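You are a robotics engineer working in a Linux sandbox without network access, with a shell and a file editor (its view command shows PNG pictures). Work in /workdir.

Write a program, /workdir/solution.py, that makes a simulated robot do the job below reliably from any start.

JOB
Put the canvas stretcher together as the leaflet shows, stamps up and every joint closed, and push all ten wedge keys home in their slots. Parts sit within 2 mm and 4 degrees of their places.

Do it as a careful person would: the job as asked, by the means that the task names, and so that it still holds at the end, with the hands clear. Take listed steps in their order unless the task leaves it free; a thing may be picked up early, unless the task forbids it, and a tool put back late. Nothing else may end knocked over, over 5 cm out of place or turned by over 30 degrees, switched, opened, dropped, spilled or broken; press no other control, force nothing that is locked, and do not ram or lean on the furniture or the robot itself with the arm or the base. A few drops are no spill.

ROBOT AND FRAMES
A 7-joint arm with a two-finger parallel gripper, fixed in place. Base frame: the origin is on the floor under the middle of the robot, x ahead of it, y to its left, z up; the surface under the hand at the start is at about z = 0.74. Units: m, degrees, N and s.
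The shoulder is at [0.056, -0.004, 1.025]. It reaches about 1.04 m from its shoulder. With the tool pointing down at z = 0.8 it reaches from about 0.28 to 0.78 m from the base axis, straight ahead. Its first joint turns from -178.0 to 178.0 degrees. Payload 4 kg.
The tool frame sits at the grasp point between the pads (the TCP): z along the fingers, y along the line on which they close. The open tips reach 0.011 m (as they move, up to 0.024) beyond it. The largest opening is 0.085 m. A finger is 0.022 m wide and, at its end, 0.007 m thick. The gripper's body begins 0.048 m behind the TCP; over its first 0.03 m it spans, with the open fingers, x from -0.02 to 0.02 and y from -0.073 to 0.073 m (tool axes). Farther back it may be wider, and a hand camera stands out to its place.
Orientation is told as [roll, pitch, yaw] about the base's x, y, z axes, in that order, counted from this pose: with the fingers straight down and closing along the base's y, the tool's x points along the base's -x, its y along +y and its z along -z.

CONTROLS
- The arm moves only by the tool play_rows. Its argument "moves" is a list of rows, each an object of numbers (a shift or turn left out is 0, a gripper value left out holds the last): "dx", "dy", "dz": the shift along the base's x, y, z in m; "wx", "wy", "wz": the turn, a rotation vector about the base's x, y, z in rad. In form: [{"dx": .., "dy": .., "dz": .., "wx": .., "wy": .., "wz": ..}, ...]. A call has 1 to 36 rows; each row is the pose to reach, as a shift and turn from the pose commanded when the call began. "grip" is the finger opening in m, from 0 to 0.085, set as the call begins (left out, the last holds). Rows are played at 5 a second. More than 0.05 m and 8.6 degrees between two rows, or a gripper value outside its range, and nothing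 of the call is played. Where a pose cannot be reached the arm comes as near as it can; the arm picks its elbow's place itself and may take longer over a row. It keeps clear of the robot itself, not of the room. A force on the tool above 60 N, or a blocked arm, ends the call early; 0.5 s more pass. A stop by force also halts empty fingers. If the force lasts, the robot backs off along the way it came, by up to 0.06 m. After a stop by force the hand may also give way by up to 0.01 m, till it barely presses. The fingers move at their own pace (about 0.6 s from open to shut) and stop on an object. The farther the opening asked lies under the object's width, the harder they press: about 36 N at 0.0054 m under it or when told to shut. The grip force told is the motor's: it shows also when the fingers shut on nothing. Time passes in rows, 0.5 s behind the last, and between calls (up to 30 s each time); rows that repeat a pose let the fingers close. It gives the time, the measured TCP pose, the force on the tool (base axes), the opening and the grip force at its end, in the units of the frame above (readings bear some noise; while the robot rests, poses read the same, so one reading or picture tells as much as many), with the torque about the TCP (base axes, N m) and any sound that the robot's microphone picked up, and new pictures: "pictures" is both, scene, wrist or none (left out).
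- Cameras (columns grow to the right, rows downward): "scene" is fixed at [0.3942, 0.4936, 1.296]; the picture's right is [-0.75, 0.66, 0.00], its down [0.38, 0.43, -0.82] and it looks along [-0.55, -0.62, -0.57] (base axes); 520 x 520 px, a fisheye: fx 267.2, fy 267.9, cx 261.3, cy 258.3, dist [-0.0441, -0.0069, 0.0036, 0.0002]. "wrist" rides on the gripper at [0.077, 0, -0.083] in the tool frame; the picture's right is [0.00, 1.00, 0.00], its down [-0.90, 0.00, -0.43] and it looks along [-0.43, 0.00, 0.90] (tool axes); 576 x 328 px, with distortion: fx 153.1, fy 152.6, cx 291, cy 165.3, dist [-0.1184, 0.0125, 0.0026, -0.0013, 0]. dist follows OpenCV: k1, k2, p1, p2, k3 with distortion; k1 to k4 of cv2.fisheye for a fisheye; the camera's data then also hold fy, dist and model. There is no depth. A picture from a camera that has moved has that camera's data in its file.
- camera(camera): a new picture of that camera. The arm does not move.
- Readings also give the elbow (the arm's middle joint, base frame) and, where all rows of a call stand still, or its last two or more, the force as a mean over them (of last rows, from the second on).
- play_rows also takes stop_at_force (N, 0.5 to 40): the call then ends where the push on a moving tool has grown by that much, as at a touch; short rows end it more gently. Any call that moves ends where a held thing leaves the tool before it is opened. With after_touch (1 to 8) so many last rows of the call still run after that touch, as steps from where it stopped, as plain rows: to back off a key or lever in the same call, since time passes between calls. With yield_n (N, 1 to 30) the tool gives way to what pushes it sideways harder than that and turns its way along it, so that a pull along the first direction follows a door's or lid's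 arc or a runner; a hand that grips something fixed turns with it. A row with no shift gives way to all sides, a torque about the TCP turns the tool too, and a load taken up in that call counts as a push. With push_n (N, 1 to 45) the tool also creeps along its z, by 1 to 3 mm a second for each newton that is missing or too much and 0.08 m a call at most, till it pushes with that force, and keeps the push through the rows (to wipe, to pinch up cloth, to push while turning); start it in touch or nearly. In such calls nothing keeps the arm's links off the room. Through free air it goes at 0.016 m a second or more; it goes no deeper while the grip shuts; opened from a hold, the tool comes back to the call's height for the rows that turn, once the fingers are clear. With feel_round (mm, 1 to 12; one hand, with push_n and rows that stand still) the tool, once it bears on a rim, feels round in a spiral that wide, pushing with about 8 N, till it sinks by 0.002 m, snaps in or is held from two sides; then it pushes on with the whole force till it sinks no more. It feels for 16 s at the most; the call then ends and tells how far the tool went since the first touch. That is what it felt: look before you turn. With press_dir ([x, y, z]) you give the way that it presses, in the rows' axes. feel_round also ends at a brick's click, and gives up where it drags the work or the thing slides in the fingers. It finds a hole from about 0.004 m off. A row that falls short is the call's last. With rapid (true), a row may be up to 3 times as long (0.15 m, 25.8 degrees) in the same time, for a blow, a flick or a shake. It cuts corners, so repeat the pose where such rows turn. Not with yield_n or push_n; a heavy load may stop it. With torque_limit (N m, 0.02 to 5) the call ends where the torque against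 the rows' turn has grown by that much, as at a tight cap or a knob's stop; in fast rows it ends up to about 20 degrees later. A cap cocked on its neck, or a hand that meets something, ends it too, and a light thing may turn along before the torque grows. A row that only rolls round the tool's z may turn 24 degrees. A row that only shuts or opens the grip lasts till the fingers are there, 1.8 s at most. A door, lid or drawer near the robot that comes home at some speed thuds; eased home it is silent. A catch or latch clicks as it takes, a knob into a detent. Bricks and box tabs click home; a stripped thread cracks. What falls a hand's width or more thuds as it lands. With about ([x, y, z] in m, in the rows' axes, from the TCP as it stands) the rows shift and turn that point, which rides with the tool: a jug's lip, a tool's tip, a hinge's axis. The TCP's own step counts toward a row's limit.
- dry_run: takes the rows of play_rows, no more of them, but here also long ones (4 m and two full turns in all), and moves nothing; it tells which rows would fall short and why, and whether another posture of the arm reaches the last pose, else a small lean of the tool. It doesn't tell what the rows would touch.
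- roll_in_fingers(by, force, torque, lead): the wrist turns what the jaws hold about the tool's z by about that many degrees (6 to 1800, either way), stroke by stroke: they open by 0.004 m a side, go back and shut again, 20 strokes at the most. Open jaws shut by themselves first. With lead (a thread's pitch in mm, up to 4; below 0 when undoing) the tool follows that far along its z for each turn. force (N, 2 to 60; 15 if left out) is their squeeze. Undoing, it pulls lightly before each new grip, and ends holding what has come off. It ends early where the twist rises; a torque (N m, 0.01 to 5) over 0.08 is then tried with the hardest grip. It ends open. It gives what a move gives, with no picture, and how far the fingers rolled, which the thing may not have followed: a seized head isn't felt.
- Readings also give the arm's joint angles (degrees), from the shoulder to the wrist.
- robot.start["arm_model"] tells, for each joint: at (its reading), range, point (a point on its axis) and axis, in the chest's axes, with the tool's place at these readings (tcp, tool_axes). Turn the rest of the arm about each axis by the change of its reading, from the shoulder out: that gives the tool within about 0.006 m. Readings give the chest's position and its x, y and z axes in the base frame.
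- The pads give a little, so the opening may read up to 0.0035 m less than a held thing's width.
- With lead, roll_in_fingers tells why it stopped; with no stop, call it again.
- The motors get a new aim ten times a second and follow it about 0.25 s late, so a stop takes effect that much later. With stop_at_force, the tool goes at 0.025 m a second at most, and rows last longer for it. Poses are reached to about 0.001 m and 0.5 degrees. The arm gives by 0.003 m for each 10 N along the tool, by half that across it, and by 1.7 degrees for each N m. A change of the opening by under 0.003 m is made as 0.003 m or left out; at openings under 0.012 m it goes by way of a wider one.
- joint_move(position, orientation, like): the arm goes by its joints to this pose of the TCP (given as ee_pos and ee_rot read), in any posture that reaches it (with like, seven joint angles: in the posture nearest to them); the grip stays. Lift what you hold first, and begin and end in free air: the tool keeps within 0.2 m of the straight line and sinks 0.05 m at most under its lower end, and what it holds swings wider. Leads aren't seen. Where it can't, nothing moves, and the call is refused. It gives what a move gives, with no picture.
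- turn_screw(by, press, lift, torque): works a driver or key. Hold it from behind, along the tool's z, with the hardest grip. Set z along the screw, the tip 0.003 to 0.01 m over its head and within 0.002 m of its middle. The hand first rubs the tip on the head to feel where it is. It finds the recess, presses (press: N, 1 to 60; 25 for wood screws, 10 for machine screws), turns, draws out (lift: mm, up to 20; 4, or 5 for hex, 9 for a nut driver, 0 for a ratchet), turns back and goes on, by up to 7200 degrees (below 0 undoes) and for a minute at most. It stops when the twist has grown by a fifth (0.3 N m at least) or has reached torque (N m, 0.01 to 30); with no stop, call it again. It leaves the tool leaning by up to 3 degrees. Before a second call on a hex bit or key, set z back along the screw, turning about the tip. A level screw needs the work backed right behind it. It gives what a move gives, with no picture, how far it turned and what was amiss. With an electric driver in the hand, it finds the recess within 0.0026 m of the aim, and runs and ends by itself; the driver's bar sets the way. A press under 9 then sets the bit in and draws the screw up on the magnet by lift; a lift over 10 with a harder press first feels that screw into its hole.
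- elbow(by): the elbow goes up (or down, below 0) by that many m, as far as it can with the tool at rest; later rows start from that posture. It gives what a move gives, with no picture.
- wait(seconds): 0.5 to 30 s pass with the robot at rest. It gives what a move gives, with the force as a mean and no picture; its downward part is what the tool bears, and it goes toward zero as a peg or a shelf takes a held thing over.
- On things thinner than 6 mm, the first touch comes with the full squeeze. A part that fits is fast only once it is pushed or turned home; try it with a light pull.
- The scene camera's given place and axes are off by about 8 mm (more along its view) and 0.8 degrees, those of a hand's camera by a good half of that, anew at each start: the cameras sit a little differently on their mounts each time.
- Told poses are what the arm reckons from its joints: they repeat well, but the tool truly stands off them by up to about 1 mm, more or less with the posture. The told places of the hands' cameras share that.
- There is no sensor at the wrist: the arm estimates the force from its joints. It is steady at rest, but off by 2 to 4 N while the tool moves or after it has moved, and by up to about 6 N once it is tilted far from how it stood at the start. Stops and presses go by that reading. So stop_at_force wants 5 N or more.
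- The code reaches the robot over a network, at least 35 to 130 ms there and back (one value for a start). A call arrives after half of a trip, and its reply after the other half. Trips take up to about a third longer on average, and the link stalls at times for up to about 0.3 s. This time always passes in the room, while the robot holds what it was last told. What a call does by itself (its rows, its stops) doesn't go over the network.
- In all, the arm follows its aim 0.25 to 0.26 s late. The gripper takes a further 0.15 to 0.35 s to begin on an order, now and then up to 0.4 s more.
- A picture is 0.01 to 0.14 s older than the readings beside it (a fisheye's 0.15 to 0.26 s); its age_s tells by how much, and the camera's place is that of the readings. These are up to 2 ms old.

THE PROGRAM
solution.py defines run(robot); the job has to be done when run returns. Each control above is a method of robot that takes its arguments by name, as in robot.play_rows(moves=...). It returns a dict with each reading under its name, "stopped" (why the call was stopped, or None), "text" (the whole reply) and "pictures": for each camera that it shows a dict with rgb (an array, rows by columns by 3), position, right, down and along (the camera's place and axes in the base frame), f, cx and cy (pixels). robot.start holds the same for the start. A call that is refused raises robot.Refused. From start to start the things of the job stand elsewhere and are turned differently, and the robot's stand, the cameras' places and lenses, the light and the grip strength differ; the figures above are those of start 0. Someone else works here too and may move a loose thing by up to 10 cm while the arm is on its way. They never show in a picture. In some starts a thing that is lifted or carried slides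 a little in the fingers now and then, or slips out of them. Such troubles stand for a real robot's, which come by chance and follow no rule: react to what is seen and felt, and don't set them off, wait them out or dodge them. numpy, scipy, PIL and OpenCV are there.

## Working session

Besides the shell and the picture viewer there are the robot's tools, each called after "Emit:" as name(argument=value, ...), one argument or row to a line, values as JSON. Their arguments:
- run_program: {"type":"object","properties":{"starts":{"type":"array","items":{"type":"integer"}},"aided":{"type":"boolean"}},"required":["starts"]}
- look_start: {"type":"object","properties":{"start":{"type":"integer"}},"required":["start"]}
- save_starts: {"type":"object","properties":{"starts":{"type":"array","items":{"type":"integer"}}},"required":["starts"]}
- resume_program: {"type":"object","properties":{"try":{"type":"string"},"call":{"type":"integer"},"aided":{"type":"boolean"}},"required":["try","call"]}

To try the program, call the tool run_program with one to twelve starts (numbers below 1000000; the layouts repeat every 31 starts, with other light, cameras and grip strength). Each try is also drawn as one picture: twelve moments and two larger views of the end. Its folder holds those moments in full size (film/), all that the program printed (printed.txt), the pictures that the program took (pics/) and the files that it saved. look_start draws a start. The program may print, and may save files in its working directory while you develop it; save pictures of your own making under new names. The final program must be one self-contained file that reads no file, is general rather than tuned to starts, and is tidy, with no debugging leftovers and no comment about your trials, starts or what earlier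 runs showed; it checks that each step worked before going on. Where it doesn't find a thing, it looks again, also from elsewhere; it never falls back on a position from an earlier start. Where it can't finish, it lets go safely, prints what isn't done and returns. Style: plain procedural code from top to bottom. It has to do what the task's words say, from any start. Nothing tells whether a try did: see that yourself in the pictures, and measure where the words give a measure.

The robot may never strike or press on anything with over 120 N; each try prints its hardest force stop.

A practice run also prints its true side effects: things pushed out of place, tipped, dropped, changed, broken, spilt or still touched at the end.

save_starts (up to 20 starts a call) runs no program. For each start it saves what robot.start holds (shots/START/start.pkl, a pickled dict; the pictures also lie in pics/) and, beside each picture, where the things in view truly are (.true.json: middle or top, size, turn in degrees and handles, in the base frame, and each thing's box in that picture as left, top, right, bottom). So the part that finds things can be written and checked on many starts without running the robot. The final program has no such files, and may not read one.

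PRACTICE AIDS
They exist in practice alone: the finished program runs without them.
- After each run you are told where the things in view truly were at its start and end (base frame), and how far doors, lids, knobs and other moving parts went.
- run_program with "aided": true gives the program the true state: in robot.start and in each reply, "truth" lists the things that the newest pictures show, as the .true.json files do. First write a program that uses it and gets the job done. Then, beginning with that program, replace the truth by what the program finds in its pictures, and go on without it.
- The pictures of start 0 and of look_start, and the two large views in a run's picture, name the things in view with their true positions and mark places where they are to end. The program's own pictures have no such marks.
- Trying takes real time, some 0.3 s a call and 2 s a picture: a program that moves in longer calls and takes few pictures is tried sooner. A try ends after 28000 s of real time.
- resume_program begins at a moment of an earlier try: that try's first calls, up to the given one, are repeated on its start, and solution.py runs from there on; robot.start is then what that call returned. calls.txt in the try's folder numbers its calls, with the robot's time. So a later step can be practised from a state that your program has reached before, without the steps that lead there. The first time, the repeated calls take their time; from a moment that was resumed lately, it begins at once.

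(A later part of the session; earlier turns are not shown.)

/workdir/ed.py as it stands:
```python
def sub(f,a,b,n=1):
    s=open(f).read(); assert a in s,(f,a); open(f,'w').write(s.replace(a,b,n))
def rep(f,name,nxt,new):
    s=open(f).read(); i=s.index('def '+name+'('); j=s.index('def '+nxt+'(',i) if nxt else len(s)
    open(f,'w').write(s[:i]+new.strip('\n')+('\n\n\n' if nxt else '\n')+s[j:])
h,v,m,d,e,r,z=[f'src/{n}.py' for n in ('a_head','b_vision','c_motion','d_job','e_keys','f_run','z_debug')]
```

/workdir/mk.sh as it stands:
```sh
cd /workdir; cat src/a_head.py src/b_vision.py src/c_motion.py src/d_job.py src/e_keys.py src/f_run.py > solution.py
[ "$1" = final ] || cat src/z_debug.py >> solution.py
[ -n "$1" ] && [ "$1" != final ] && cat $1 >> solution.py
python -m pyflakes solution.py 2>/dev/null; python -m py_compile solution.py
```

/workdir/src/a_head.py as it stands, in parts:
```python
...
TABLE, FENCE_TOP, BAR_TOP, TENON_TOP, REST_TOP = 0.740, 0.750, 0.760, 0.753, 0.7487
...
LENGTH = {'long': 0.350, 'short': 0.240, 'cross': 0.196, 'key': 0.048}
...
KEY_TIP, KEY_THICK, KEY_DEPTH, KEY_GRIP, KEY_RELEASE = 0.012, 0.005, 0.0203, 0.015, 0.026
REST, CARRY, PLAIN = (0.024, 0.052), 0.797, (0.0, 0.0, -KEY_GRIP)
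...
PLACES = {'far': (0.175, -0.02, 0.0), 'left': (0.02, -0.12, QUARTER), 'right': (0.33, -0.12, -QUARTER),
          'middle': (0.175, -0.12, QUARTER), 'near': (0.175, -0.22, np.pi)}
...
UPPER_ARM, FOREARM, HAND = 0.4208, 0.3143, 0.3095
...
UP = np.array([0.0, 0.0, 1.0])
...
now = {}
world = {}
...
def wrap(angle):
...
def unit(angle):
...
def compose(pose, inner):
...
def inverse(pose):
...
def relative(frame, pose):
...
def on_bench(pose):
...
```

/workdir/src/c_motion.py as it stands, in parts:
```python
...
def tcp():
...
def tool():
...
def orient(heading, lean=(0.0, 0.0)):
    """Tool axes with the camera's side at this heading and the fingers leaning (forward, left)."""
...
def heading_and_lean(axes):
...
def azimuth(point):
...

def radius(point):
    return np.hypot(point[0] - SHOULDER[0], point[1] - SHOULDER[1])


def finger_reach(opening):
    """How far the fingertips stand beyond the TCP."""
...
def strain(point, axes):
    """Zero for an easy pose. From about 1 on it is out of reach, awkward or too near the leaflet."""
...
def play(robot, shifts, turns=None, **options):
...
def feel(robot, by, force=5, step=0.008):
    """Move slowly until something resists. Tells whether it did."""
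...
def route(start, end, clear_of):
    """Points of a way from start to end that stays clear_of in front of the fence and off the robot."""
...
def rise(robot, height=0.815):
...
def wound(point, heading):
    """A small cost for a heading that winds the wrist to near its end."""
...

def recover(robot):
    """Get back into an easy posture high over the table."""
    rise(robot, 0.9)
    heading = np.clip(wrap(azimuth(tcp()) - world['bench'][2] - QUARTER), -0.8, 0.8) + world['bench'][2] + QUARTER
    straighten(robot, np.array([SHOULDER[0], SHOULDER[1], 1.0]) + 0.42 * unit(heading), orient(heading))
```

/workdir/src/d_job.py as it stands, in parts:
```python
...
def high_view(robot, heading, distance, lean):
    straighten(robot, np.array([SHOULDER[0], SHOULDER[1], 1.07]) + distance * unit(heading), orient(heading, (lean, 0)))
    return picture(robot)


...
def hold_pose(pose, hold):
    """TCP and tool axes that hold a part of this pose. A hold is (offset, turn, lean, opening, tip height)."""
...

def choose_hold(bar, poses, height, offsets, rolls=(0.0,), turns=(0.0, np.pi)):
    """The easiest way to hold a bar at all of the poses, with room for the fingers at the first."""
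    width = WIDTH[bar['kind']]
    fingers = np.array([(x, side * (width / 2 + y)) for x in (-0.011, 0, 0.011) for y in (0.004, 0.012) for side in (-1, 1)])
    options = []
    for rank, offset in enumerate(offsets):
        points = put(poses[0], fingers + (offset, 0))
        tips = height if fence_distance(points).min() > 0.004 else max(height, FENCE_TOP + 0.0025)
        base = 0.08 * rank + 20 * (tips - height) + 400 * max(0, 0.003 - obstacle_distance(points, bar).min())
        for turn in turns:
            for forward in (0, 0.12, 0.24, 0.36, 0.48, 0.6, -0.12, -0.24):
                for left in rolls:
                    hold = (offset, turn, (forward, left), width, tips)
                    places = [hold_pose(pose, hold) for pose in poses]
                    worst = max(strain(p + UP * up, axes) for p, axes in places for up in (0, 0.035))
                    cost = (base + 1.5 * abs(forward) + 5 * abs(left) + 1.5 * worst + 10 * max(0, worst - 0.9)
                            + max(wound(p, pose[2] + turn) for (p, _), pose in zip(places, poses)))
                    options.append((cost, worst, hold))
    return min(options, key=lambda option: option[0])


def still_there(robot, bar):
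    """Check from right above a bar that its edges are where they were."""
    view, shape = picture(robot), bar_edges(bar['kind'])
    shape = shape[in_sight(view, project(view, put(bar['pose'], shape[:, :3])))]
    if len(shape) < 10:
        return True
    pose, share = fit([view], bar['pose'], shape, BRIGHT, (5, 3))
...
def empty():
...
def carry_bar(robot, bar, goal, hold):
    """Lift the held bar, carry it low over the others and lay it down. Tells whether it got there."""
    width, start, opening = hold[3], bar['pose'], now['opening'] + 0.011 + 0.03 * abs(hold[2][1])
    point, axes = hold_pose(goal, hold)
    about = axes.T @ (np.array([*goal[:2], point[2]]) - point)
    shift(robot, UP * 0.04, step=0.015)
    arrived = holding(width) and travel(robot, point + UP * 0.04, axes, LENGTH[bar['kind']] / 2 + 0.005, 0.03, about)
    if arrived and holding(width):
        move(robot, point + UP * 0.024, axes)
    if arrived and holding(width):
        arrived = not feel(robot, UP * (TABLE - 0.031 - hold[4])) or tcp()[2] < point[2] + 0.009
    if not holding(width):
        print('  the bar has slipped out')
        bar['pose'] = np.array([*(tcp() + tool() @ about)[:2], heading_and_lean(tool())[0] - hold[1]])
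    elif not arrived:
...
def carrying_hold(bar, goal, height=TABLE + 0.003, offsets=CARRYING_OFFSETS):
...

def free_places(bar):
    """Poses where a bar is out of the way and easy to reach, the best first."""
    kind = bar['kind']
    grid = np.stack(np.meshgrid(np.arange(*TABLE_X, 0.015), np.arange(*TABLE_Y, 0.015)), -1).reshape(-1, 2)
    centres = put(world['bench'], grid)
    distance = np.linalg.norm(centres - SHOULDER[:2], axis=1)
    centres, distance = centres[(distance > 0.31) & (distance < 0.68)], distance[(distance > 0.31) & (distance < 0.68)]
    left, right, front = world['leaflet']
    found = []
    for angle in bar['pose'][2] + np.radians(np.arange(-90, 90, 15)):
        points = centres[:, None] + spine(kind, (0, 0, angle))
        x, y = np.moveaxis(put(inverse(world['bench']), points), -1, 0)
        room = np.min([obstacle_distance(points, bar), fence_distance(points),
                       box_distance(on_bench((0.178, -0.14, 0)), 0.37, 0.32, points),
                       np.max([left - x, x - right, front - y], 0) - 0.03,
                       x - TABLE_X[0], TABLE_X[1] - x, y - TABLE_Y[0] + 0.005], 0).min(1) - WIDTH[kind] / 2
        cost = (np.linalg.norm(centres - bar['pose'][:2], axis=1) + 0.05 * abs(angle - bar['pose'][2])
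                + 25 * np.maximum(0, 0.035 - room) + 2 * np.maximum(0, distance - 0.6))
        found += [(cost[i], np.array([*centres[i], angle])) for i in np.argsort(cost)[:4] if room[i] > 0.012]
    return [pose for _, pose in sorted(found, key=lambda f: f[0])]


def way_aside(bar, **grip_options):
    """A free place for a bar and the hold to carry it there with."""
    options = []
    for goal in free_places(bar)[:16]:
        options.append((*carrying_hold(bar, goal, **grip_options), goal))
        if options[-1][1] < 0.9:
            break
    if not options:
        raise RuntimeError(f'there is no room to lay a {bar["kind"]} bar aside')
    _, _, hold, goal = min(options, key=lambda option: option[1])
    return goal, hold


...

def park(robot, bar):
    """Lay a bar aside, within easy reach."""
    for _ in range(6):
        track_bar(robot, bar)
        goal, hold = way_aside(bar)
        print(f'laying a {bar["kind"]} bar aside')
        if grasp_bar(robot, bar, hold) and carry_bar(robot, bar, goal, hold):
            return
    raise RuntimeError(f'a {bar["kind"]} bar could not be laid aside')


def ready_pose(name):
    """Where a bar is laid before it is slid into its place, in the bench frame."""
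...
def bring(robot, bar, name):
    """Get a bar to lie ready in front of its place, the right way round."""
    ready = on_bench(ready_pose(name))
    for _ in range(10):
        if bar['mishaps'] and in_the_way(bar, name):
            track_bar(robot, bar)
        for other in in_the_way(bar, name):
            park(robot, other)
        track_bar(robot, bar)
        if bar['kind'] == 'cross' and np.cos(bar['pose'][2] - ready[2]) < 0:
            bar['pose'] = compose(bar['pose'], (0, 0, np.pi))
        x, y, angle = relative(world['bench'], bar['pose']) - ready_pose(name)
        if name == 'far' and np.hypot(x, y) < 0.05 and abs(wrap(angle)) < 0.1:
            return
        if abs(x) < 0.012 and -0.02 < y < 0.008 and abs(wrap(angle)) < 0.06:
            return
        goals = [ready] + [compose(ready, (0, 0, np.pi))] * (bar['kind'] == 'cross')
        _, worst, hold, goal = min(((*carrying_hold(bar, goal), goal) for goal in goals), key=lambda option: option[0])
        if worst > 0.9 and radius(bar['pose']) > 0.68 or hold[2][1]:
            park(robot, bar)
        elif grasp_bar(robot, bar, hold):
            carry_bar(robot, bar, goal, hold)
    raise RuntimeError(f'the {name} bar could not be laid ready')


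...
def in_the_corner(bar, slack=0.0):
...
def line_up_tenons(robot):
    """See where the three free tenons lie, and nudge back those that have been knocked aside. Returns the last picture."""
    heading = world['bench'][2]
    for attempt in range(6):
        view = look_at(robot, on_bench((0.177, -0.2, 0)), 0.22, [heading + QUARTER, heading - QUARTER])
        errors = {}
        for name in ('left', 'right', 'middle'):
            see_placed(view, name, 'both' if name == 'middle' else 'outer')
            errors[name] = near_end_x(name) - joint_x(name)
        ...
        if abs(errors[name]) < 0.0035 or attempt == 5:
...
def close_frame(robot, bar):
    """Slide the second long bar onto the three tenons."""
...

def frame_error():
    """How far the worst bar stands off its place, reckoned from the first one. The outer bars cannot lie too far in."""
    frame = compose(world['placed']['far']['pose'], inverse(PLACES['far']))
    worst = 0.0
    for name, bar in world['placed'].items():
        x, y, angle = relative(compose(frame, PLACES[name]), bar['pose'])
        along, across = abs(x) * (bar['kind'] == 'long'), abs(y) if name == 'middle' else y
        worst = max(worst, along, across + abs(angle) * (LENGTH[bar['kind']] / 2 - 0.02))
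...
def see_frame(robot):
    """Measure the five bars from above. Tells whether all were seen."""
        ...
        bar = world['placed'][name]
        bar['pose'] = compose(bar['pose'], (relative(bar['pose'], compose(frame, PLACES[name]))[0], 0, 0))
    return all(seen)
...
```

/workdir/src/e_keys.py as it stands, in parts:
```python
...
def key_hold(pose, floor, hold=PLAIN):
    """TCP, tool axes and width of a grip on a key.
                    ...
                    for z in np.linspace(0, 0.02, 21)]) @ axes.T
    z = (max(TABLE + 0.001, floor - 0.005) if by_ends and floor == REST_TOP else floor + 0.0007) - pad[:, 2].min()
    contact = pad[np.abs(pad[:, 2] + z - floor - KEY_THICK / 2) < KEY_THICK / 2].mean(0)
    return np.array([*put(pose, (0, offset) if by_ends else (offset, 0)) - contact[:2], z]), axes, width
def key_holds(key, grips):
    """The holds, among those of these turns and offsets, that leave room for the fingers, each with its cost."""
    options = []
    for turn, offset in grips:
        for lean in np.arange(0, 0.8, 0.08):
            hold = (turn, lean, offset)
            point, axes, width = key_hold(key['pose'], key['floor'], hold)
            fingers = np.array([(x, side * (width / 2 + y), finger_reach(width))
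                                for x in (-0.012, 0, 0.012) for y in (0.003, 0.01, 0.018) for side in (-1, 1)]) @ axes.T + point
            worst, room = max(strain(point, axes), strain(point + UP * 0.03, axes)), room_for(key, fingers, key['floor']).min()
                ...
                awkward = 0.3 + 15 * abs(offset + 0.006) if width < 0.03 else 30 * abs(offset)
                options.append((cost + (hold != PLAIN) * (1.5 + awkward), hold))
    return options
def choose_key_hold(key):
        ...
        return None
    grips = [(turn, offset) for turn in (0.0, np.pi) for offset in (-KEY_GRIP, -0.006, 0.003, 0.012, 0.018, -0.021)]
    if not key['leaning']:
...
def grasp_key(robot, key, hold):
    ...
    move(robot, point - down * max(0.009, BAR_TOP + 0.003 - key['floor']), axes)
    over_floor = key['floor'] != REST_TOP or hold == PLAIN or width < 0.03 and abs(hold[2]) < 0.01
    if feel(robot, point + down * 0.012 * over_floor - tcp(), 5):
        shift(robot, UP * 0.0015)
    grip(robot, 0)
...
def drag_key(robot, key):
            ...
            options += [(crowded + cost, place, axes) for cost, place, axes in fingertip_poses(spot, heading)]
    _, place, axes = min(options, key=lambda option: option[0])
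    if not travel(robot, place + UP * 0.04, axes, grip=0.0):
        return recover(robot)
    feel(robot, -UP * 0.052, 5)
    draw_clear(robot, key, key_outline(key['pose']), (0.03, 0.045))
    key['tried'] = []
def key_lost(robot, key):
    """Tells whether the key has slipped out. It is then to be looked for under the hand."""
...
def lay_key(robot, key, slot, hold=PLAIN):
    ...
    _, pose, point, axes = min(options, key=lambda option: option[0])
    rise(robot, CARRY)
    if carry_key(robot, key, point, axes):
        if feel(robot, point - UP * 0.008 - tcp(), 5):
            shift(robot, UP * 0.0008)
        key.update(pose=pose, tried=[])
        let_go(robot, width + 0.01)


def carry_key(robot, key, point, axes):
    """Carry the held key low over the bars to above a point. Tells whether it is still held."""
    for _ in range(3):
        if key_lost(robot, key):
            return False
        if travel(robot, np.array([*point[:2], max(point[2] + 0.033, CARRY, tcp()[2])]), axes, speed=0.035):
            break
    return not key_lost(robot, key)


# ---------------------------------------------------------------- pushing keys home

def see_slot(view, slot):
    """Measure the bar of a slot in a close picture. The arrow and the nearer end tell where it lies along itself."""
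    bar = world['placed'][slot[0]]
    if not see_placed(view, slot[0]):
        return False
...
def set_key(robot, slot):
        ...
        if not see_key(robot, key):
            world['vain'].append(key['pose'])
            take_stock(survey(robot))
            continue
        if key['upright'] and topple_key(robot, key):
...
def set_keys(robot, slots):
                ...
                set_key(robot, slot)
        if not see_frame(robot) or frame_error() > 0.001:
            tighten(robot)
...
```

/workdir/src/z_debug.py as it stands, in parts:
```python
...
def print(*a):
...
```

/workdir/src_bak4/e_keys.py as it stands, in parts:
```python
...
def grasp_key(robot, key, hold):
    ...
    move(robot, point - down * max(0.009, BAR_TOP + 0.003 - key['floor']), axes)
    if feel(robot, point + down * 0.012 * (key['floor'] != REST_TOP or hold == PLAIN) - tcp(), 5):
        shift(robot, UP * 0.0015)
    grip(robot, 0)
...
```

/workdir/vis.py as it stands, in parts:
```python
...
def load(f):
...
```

```bash
cd /workdir && cp -r src src_bak6 && python - <<'E'
from ed import *
rep(m,'travel','straighten','''
def way(start, end, joint, clear_of, speed, about):
    """Poses (TCP, tool axes) from one to another, for this angle of the last joint. All turning is done on the middle leg.

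    The route is that of the point about, given in the tool's axes."""
    (heading, lean), (end_heading, end_lean) = heading_and_lean(start[1]), heading_and_lean(end[1])
    swing = wrap(wrist_azimuth(*end) - wrist_azimuth(*start))
    turn = min((wrap(end_heading - heading) + k * 2 * np.pi for k in (0, -1, 1)),
               key=lambda t: max(abs(joint + t - swing), 3.3) + 0.01 * abs(t))
    corners = route(start[0] + start[1] @ about, end[0] + end[1] @ about, clear_of if abs(turn) > 0.1 else min(clear_of, 0.1))
    nearest = min(radius(corners[0]), radius(corners[3]), 0.33)
    poses = []
    for leg in range(3):
        a, b = corners[leg], corners[leg + 1]
        size = np.linalg.norm(b - a) / speed
        if leg == 1:
            size += max(0.01, np.hypot(turn, np.linalg.norm(end_lean - lean)) / (3.1 * speed) - 0.5 * size)
        for t in np.linspace(0, 1, int(np.ceil(size)) + 1)[1:]:
            done = (0, t, 1)[leg]
            r = orient(heading + turn * done, lean + (end_lean - lean) * done)
            p = a + (b - a) * t
            p = p + unit(azimuth(p)) * max(0, nearest - radius(p))
            poses.append((p - r @ about, r))
    return poses


def strain_on_the_way(start, end, clear_of=0.06, about=np.zeros(3)):
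    joint = wrap(heading_and_lean(start[1])[0] - wrist_azimuth(*start))
    return max(strain(*pose) for pose in way(start, end, joint, clear_of, 0.08, about))


def travel(robot, point, axes, clear_of=0.06, speed=0.044, about=np.zeros(3), **options):
    """A long move above the things on the table. Tells whether the hand got there."""
    origin = last = (tcp(), tool())
    rows = []
    for p, r in way(origin, (point, axes), np.radians(now['joint angles'][6]), clear_of, speed, about):
        delta = Rotation.from_matrix(r @ last[1].T).as_rotvec()
        count = int(max(1, np.ceil(np.linalg.norm(p - last[0]) / 0.048), np.ceil(np.linalg.norm(delta) / 0.145)))
        rows += [(last[0] + (p - last[0]) * i / count, Rotation.from_rotvec(delta * i / count).as_matrix() @ last[1])
                 for i in range(1, count + 1)]
        last = (p, r)
    while rows:
        count = 1
        while count < min(36, len(rows)) and Rotation.from_matrix(rows[count][1] @ origin[1].T).magnitude() < 3.0:
            count += 1
        chunk, rows = rows[:count], rows[count:]
        play(robot, [p - origin[0] for p, _ in chunk],
             [Rotation.from_matrix(r @ origin[1].T).as_rotvec() for _, r in chunk], **options)
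        origin = chunk[-1]
        if now['stopped']:
            return False
        if np.linalg.norm(origin[0] - tcp()) > 0.01 or Rotation.from_matrix(origin[1] @ tool().T).magnitude() > 0.08:
            print('  the arm has fallen short')
            return False
    return True
''')
sub(m,'''def radius(point):''','''def wrist_azimuth(point, axes):
    return azimuth(point - HAND * axes[:, 2])


def radius(point):''')
sub(m,'''    _, place, axes = min(options, key=lambda option: option[0])
    rise(robot)
    if not travel(robot, place, axes):
        recover(robot)
''','''    _, place, axes = min(options, key=lambda option: option[0])
    rise(robot)
    if wrist_flipped() or not travel(robot, place, axes) or wrist_flipped():
        recover(robot)
''')
sub(m,'''def recover(robot):''','''def wrist_flipped():
    return abs(now['joint angles'][4]) > 95


def recover(robot):''')

# bars
sub(d,'''                    options.append((cost, worst, hold))
    return min(options, key=lambda option: option[0])
''','''                    options.append((cost, worst, hold))
    best = (np.inf, np.inf, None)
    for cost, worst, hold in sorted(options, key=lambda option: option[0]):
        if cost >= best[0]:
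            break
        ends = [(p + UP * 0.04, axes) for p, axes in (hold_pose(pose, hold) for pose in poses)]
        between = strain_on_the_way(*ends, swinging_room(bar), bar_middle(poses[0], hold)) - 0.3
        best = min(best, (cost + 10 * max(0, between - max(worst, 0.9)), max(worst, between), hold), key=lambda option: option[0])
    return best
''')
sub(d,'''    """The easiest way to hold a bar at all of the poses, with room for the fingers at the first."""''',
      '''    """The easiest way to hold a bar from one pose to another, with room for the fingers at the first, as (cost, strain, hold)."""''')
sub(d,'''def choose_hold(''','''def bar_middle(pose, hold):
    """Where the middle of a held bar is, level with the TCP, in the tool's axes."""
    point, axes = hold_pose(pose, hold)
    return axes.T @ (np.array([*pose[:2], point[2]]) - point)


def swinging_room(bar):
    return LENGTH[bar['kind']] / 2 + 0.005


def choose_hold(''')
sub(d,"    about = axes.T @ (np.array([*goal[:2], point[2]]) - point)\n","    about = bar_middle(goal, hold)\n")
sub(d,"axes, LENGTH[bar['kind']] / 2 + 0.005, 0.03, about)","axes, swinging_room(bar), 0.03, about)",2)
sub(d,'''def free_places(bar):
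    """Poses where a bar is out of the way and easy to reach, the best first."""
    kind = bar['kind']
''','''def free_places(bar, heading):
    """Poses where a bar is out of the way and easy to reach, the best first. With a heading, it is to point about that way."""
    kind = bar['kind']
    heading, weight = (bar['pose'][2], 0.05) if heading is None else (heading, 0.5)
''')
sub(d,"    for angle in bar['pose'][2] + np.radians(np.arange(-90, 90, 15)):\n        points = centres","    for angle in heading + np.radians(np.arange(-90, 90, 15)):\n        points = centres")
sub(d,"+ 0.05 * abs(angle - bar['pose'][2])","+ weight * abs(angle - heading)")
sub(d,"def way_aside(bar, **grip_options):","def way_aside(bar, heading=None, **grip_options):")
sub(d,"free_places(bar)[:16]","free_places(bar, heading)[:16]")
sub(d,"def park(robot, bar):","def park(robot, bar, heading=None):")
sub(d,"        goal, hold = way_aside(bar)\n","        goal, hold = way_aside(bar, heading)\n")
sub(d,'''        if worst > 0.9 and radius(bar['pose']) > 0.68 or hold[2][1]:
            park(robot, bar)
        elif''','''        awkward = worst > 0.9 or hold[2][1]
        if awkward and not turned and radius(bar['pose']) < 0.68 and abs(wrap(goal[2] - bar['pose'][2])) > 0.6:
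            park(robot, bar, goal[2])
            turned = True
        elif worst > 0.9 and radius(bar['pose']) > 0.68 or hold[2][1]:
            park(robot, bar)
        elif''')
sub(d,'''the right way round."""
    ready = on_bench(ready_pose(name))
''','''the right way round. An awkward carry is split in two."""
    ready, turned = on_bench(ready_pose(name)), False
''')
sub(d,'''def frame_error():''','''def frame_pose():
    """The outer corner of the frame, by the first long bar."""
    return compose(world['placed']['far']['pose'], inverse(PLACES['far']))


def frame_error():''')
sub(d,"    frame = compose(world['placed']['far']['pose'], inverse(PLACES['far']))\n    worst = 0.0\n","    worst = 0.0\n")
sub(d,"relative(compose(frame, PLACES[name]), bar['pose'])\n        along","relative(compose(frame_pose(), PLACES[name]), bar['pose'])\n        along")
sub(d,"    frame = compose(world['placed']['far']['pose'], inverse(PLACES['far']))\n    for name in ('left', 'right', 'middle'):","    for name in ('left', 'right', 'middle'):")
sub(d,"compose(frame, PLACES[name]))[0], 0, 0))","compose(frame_pose(), PLACES[name]))[0], 0, 0))")

# keys
sub(e,'''    z = (max(TABLE + 0.001, floor - 0.005) if by_ends and floor == REST_TOP else floor + 0.0007) - pad[:, 2].min()
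''','''    beside_rest = by_ends | (np.abs(offset + (pad - axes[:, 2] * finger_reach(width)) @ unit(pose[2])) > REST[0] / 2 + 0.002)
    z = (floor + np.where(beside_rest & (floor == REST_TOP), -0.005, 0.0007) - pad[:, 2]).max()
''')
sub(e,'''    """The holds, among those of these turns and offsets, that leave room for the fingers, each with its cost."""''',
'''    """The holds, among those of these turns and offsets, that leave room for the fingers, each with its cost.

    Fingertips that slope up towards the wide end climb onto the key, unless they reach under its overhanging tip."""''')
sub(e,'''                options.append((cost + (hold != PLAIN) * (1.5 + awkward), hold))''',
'''                climbs = turn == np.pi and lean > 0.1 and not (key['floor'] == REST_TOP and offset > 0.02)
                options.append((cost + (hold != PLAIN) * (1.5 + awkward + 0.8 * climbs), hold))''')
sub(e,"(-KEY_GRIP, -0.006, 0.003, 0.012, 0.018, -0.021)","(-KEY_GRIP, -0.006, 0.003, 0.012, 0.021, -0.021)")
sub(e,'''    over_floor = key['floor'] != REST_TOP or hold == PLAIN or width < 0.03 and abs(hold[2]) < 0.01
    if feel(robot, point + down * 0.012 * over_floor - tcp(), 5):
''','''    if feel(robot, point + down * 0.012 * (key['floor'] != REST_TOP or hold == PLAIN) - tcp(), 5):
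''')
sub(e,'''    options = []
    for x, y in [(x, y) for x in (0.1, 0.25) for y in (-0.12, -0.1, -0.14)]:
        for angle in np.radians(np.arange(0, 360, 30)):
            pose = on_bench((x, y, angle))
            point, axes, width = key_hold(pose, TABLE, hold)
            cost = (3 * strain(point, axes) + wound(point, pose[2] + hold[0]) + wound(point, pose[2])
''','''    rise(robot, CARRY)
    options = []
    for x, y in [(x, y) for x in (0.1, 0.25) for y in (-0.12, -0.1, -0.14)]:
        for angle in np.radians(np.arange(0, 360, 30)):
            pose = compose(frame_pose(), (x, y, angle))
            point, axes, width = key_hold(pose, TABLE, hold)
            between = strain_on_the_way((tcp(), tool()), (np.array([*point[:2], tcp()[2]]), axes))
            cost = (3 * strain(point, axes) + 3 * max(0.9, between) + wound(point, pose[2] + hold[0]) + wound(point, pose[2])
''')
sub(e,'''option[0])
    rise(robot, CARRY)
    if carry_key(''','''option[0])
    if carry_key(''')
rep(e,'carry_key','see_slot','''
def carry_key(robot, key, point, axes):
    """Carry the held key low over the bars to above a point. Tells whether it is still held."""
    above = np.array([*point[:2], max(point[2] + 0.033, CARRY, tcp()[2])])
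    for attempt in range(4):
        if attempt and not empty():
            recover(robot)
        if key_lost(robot, key):
            return False
        if travel(robot, above, axes, speed=0.035):
            return not key_lost(robot, key)
    raise RuntimeError('a key could not be carried to the frame')


# ---------------------------------------------------------------- pushing keys home
''')
sub(e,"        if not see_frame(robot) or frame_error() > 0.001:","        if not see_frame(robot) or frame_error() > 0.001 or not in_the_corner(world['placed']['far'], 0.002):")
sub(e,"            world['vain'].append(key['pose'])\n","            world['vain'].append(key['pose'])\n            see_frame(robot)\n")
E
bash mk.sh; sed -n '/^def carry_key/,/^def key_error/p' src/e_keys.py | head -24
cat > t2.py <<'E'
from off import *
import time
for dd in sorted(glob.glob('runs/029*')+glob.glob('runs/032*')):
    run=dd[5:]; fs=glob.glob(dd+'/w_*close_frame.pkl'); 
    world.clear(); world.update(pickle.load(open(fs[0],'rb')))
    bar=world['bars'][0]; t=time.time()
    c,w,hold=carrying_hold(bar,on_bench(ready_pose('near')))
    out=f'{run} r={radius(bar["pose"]):.2f} turn={np.degrees(wrap(on_bench(ready_pose("near"))[2]-bar["pose"][2])):.0f} worst={w:.2f} hold={hold[:3]} {time.time()-t:.1f}s'
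    if w>0.9 or hold[2][1]:
        t=time.time(); goal,h=way_aside(bar,on_bench(ready_pose('near'))[2]); w1=carrying_hold(bar,goal)[1]
        b2=dict(bar,pose=goal); world['bars']=[b2]
        c,w,hold=carrying_hold(b2,on_bench(ready_pose('near'))); out+=f' -> park {np.round(goal,2)} w={w1:.2f} then {w:.2f} {hold[:3]} {time.time()-t:.1f}s'
    print(out.replace('3.141592653589793','pi'))
E
python t2.py
```

```text
def carry_key(robot, key, point, axes):
    """Carry the held key low over the bars to above a point. Tells whether it is still held."""
    above = np.array([*point[:2], max(point[2] + 0.033, CARRY, tcp()[2])])
    for attempt in range(4):
        if attempt and not empty():
            recover(robot)
        if key_lost(robot, key):
            return False
        if travel(robot, above, axes, speed=0.035):
            return not key_lost(robot, key)
    raise RuntimeError('a key could not be carried to the frame')


# ---------------------------------------------------------------- pushing keys home


def see_slot(view, slot):
    """Measure the bar of a slot in a close picture. The arrow and the nearer end tell where it lies along itself."""
    bar = world['placed'][slot[0]]
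    if not see_placed(view, slot[0]):
        return False
    score, offset = find_arrow(view, bar['pose'])
    marks = [(ARROW, offset)] * (score > 0.35)
    if bar['kind'] == 'long':
029_start31 r=0.61 turn=-91 worst=0.00 hold=(0, pi, (0, 0.0)) 0.0s
029_start32 r=0.53 turn=-82 worst=0.00 hold=(0, pi, (-0.12, 0.0)) 0.0s
029_start34 r=0.58 turn=-91 worst=0.00 hold=(0, pi, (0, 0.0)) 0.0s
029_start35 r=0.53 turn=-13 worst=0.08 hold=(0, pi, (-0.12, 0.0)) 0.0s
029_start36 r=0.63 turn=-72 worst=0.00 hold=(0.04, 0.0, (-0.24, 0.0)) 0.1s
029_start38 r=0.59 turn=-87 worst=0.00 hold=(0, pi, (0, 0.0)) 0.0s
029_start41 r=0.46 turn=84 worst=0.00 hold=(0, 0.0, (0.6, 0.0)) 0.0s
029_start42 r=0.53 turn=-81 worst=0.00 hold=(0, pi, (0, 0.0)) 0.0s
029_start43 r=0.47 turn=-89 worst=0.00 hold=(0, pi, (0, 0.0)) 0.0s
029_start44 r=0.59 turn=-89 worst=0.00 hold=(0, pi, (0.12, 0.0)) 0.0s
029_start45 r=0.48 turn=-73 worst=0.08 hold=(0, pi, (-0.12, 0.0)) 0.0s
029_start46 r=0.64 turn=-93 worst=0.00 hold=(0, pi, (0.12, 0.0)) 0.0s
032_start21 r=0.55 turn=178 worst=0.00 hold=(0, pi, (0, 0.0)) 0.0s
```

```bash
cd /workdir && bash mk.sh && wc -l solution.py src/*.py && ls runs | tail -5 && cat mk.sh && cat sm.py
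```

```text
  2065 solution.py
   154 src/a_head.py
   404 src/b_vision.py
   265 src/c_motion.py
   691 src/d_job.py
   460 src/e_keys.py
    55 src/f_run.py
    36 src/z_debug.py
  4130 total
031_start18
031_start19
031_start20
031_start21
032_start21
cd /workdir; cat src/a_head.py src/b_vision.py src/c_motion.py src/d_job.py src/e_keys.py src/f_run.py > solution.py
[ "$1" = final ] || cat src/z_debug.py >> solution.py
[ -n "$1" ] && [ "$1" != final ] && cat $1 >> solution.py
python -m pyflakes solution.py 2>/dev/null; python -m py_compile solution.py
import sys,glob,re
for d in sorted(glob.glob(f'runs/{sys.argv[1]}*')):
    print('=====',d)
    L=[l[3:].rstrip() for l in open(d+'/log.txt') if l.startswith('##') or l.startswith('  File') or 'Error' in l]
    out=[]
    for l in L:
        if len(sys.argv)<3:
            m=re.search(r'swing (\S+) mm, edges (\S+)',l)
            if m and abs(float(m[1]))<1.0 and float(m[2])>0.6: continue
            m=re.search(r'high the key is (\S+) mm in',l)
            if m and (2.3<float(m[1])<6 or float(m[1])>11.5): continue
            m=re.search(r'key (\S+) mm short of home, \S+ mm aside, (\S+) deg',l)
            if m and float(m[1])<1.0 and abs(float(m[2]))<2.5: continue
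            m=re.search(r'in the hand: (\S+) and \S+ mm, (\S+) degrees off, edges (\S+)',l)
            if m and abs(float(m[1]))<2.5 and abs(float(m[2]))<3 and float(m[3])>0.7: continue
            m=re.search(r'key at .*0.7487\] shape (\S+) edges (\S+)',l)
            if m and float(m[1])>0.7 and float(m[2])>0.7: continue
            m=re.search(r'bar at .* edges (\S+) stamp (\S+)',l)
            if m and float(m[1])>0.7 and abs(float(m[2]))>0.3: continue
            m=re.search(r'check \[ *\S+ +(\S+) .*\] (\S+) \d+',l)
            if m and abs(float(m[1]))<2 and float(m[2])>0.55: continue
            if re.search(r'\]   far \[',l) or re.search(r'pinched to 6[78]',l): continue
        l=re.sub(r' +',' ',l).replace(' mm short of home,','s').replace(' mm aside,','a').replace(' degrees','').replace('mm high the key is','h').replace('; the commanded pose is now the measured one','').replace(' mm short of its place','s').replace('the worst bar is ','').replace(' mm from its place','')
        out.append(l[:150])
    print(' | '.join(out))
```

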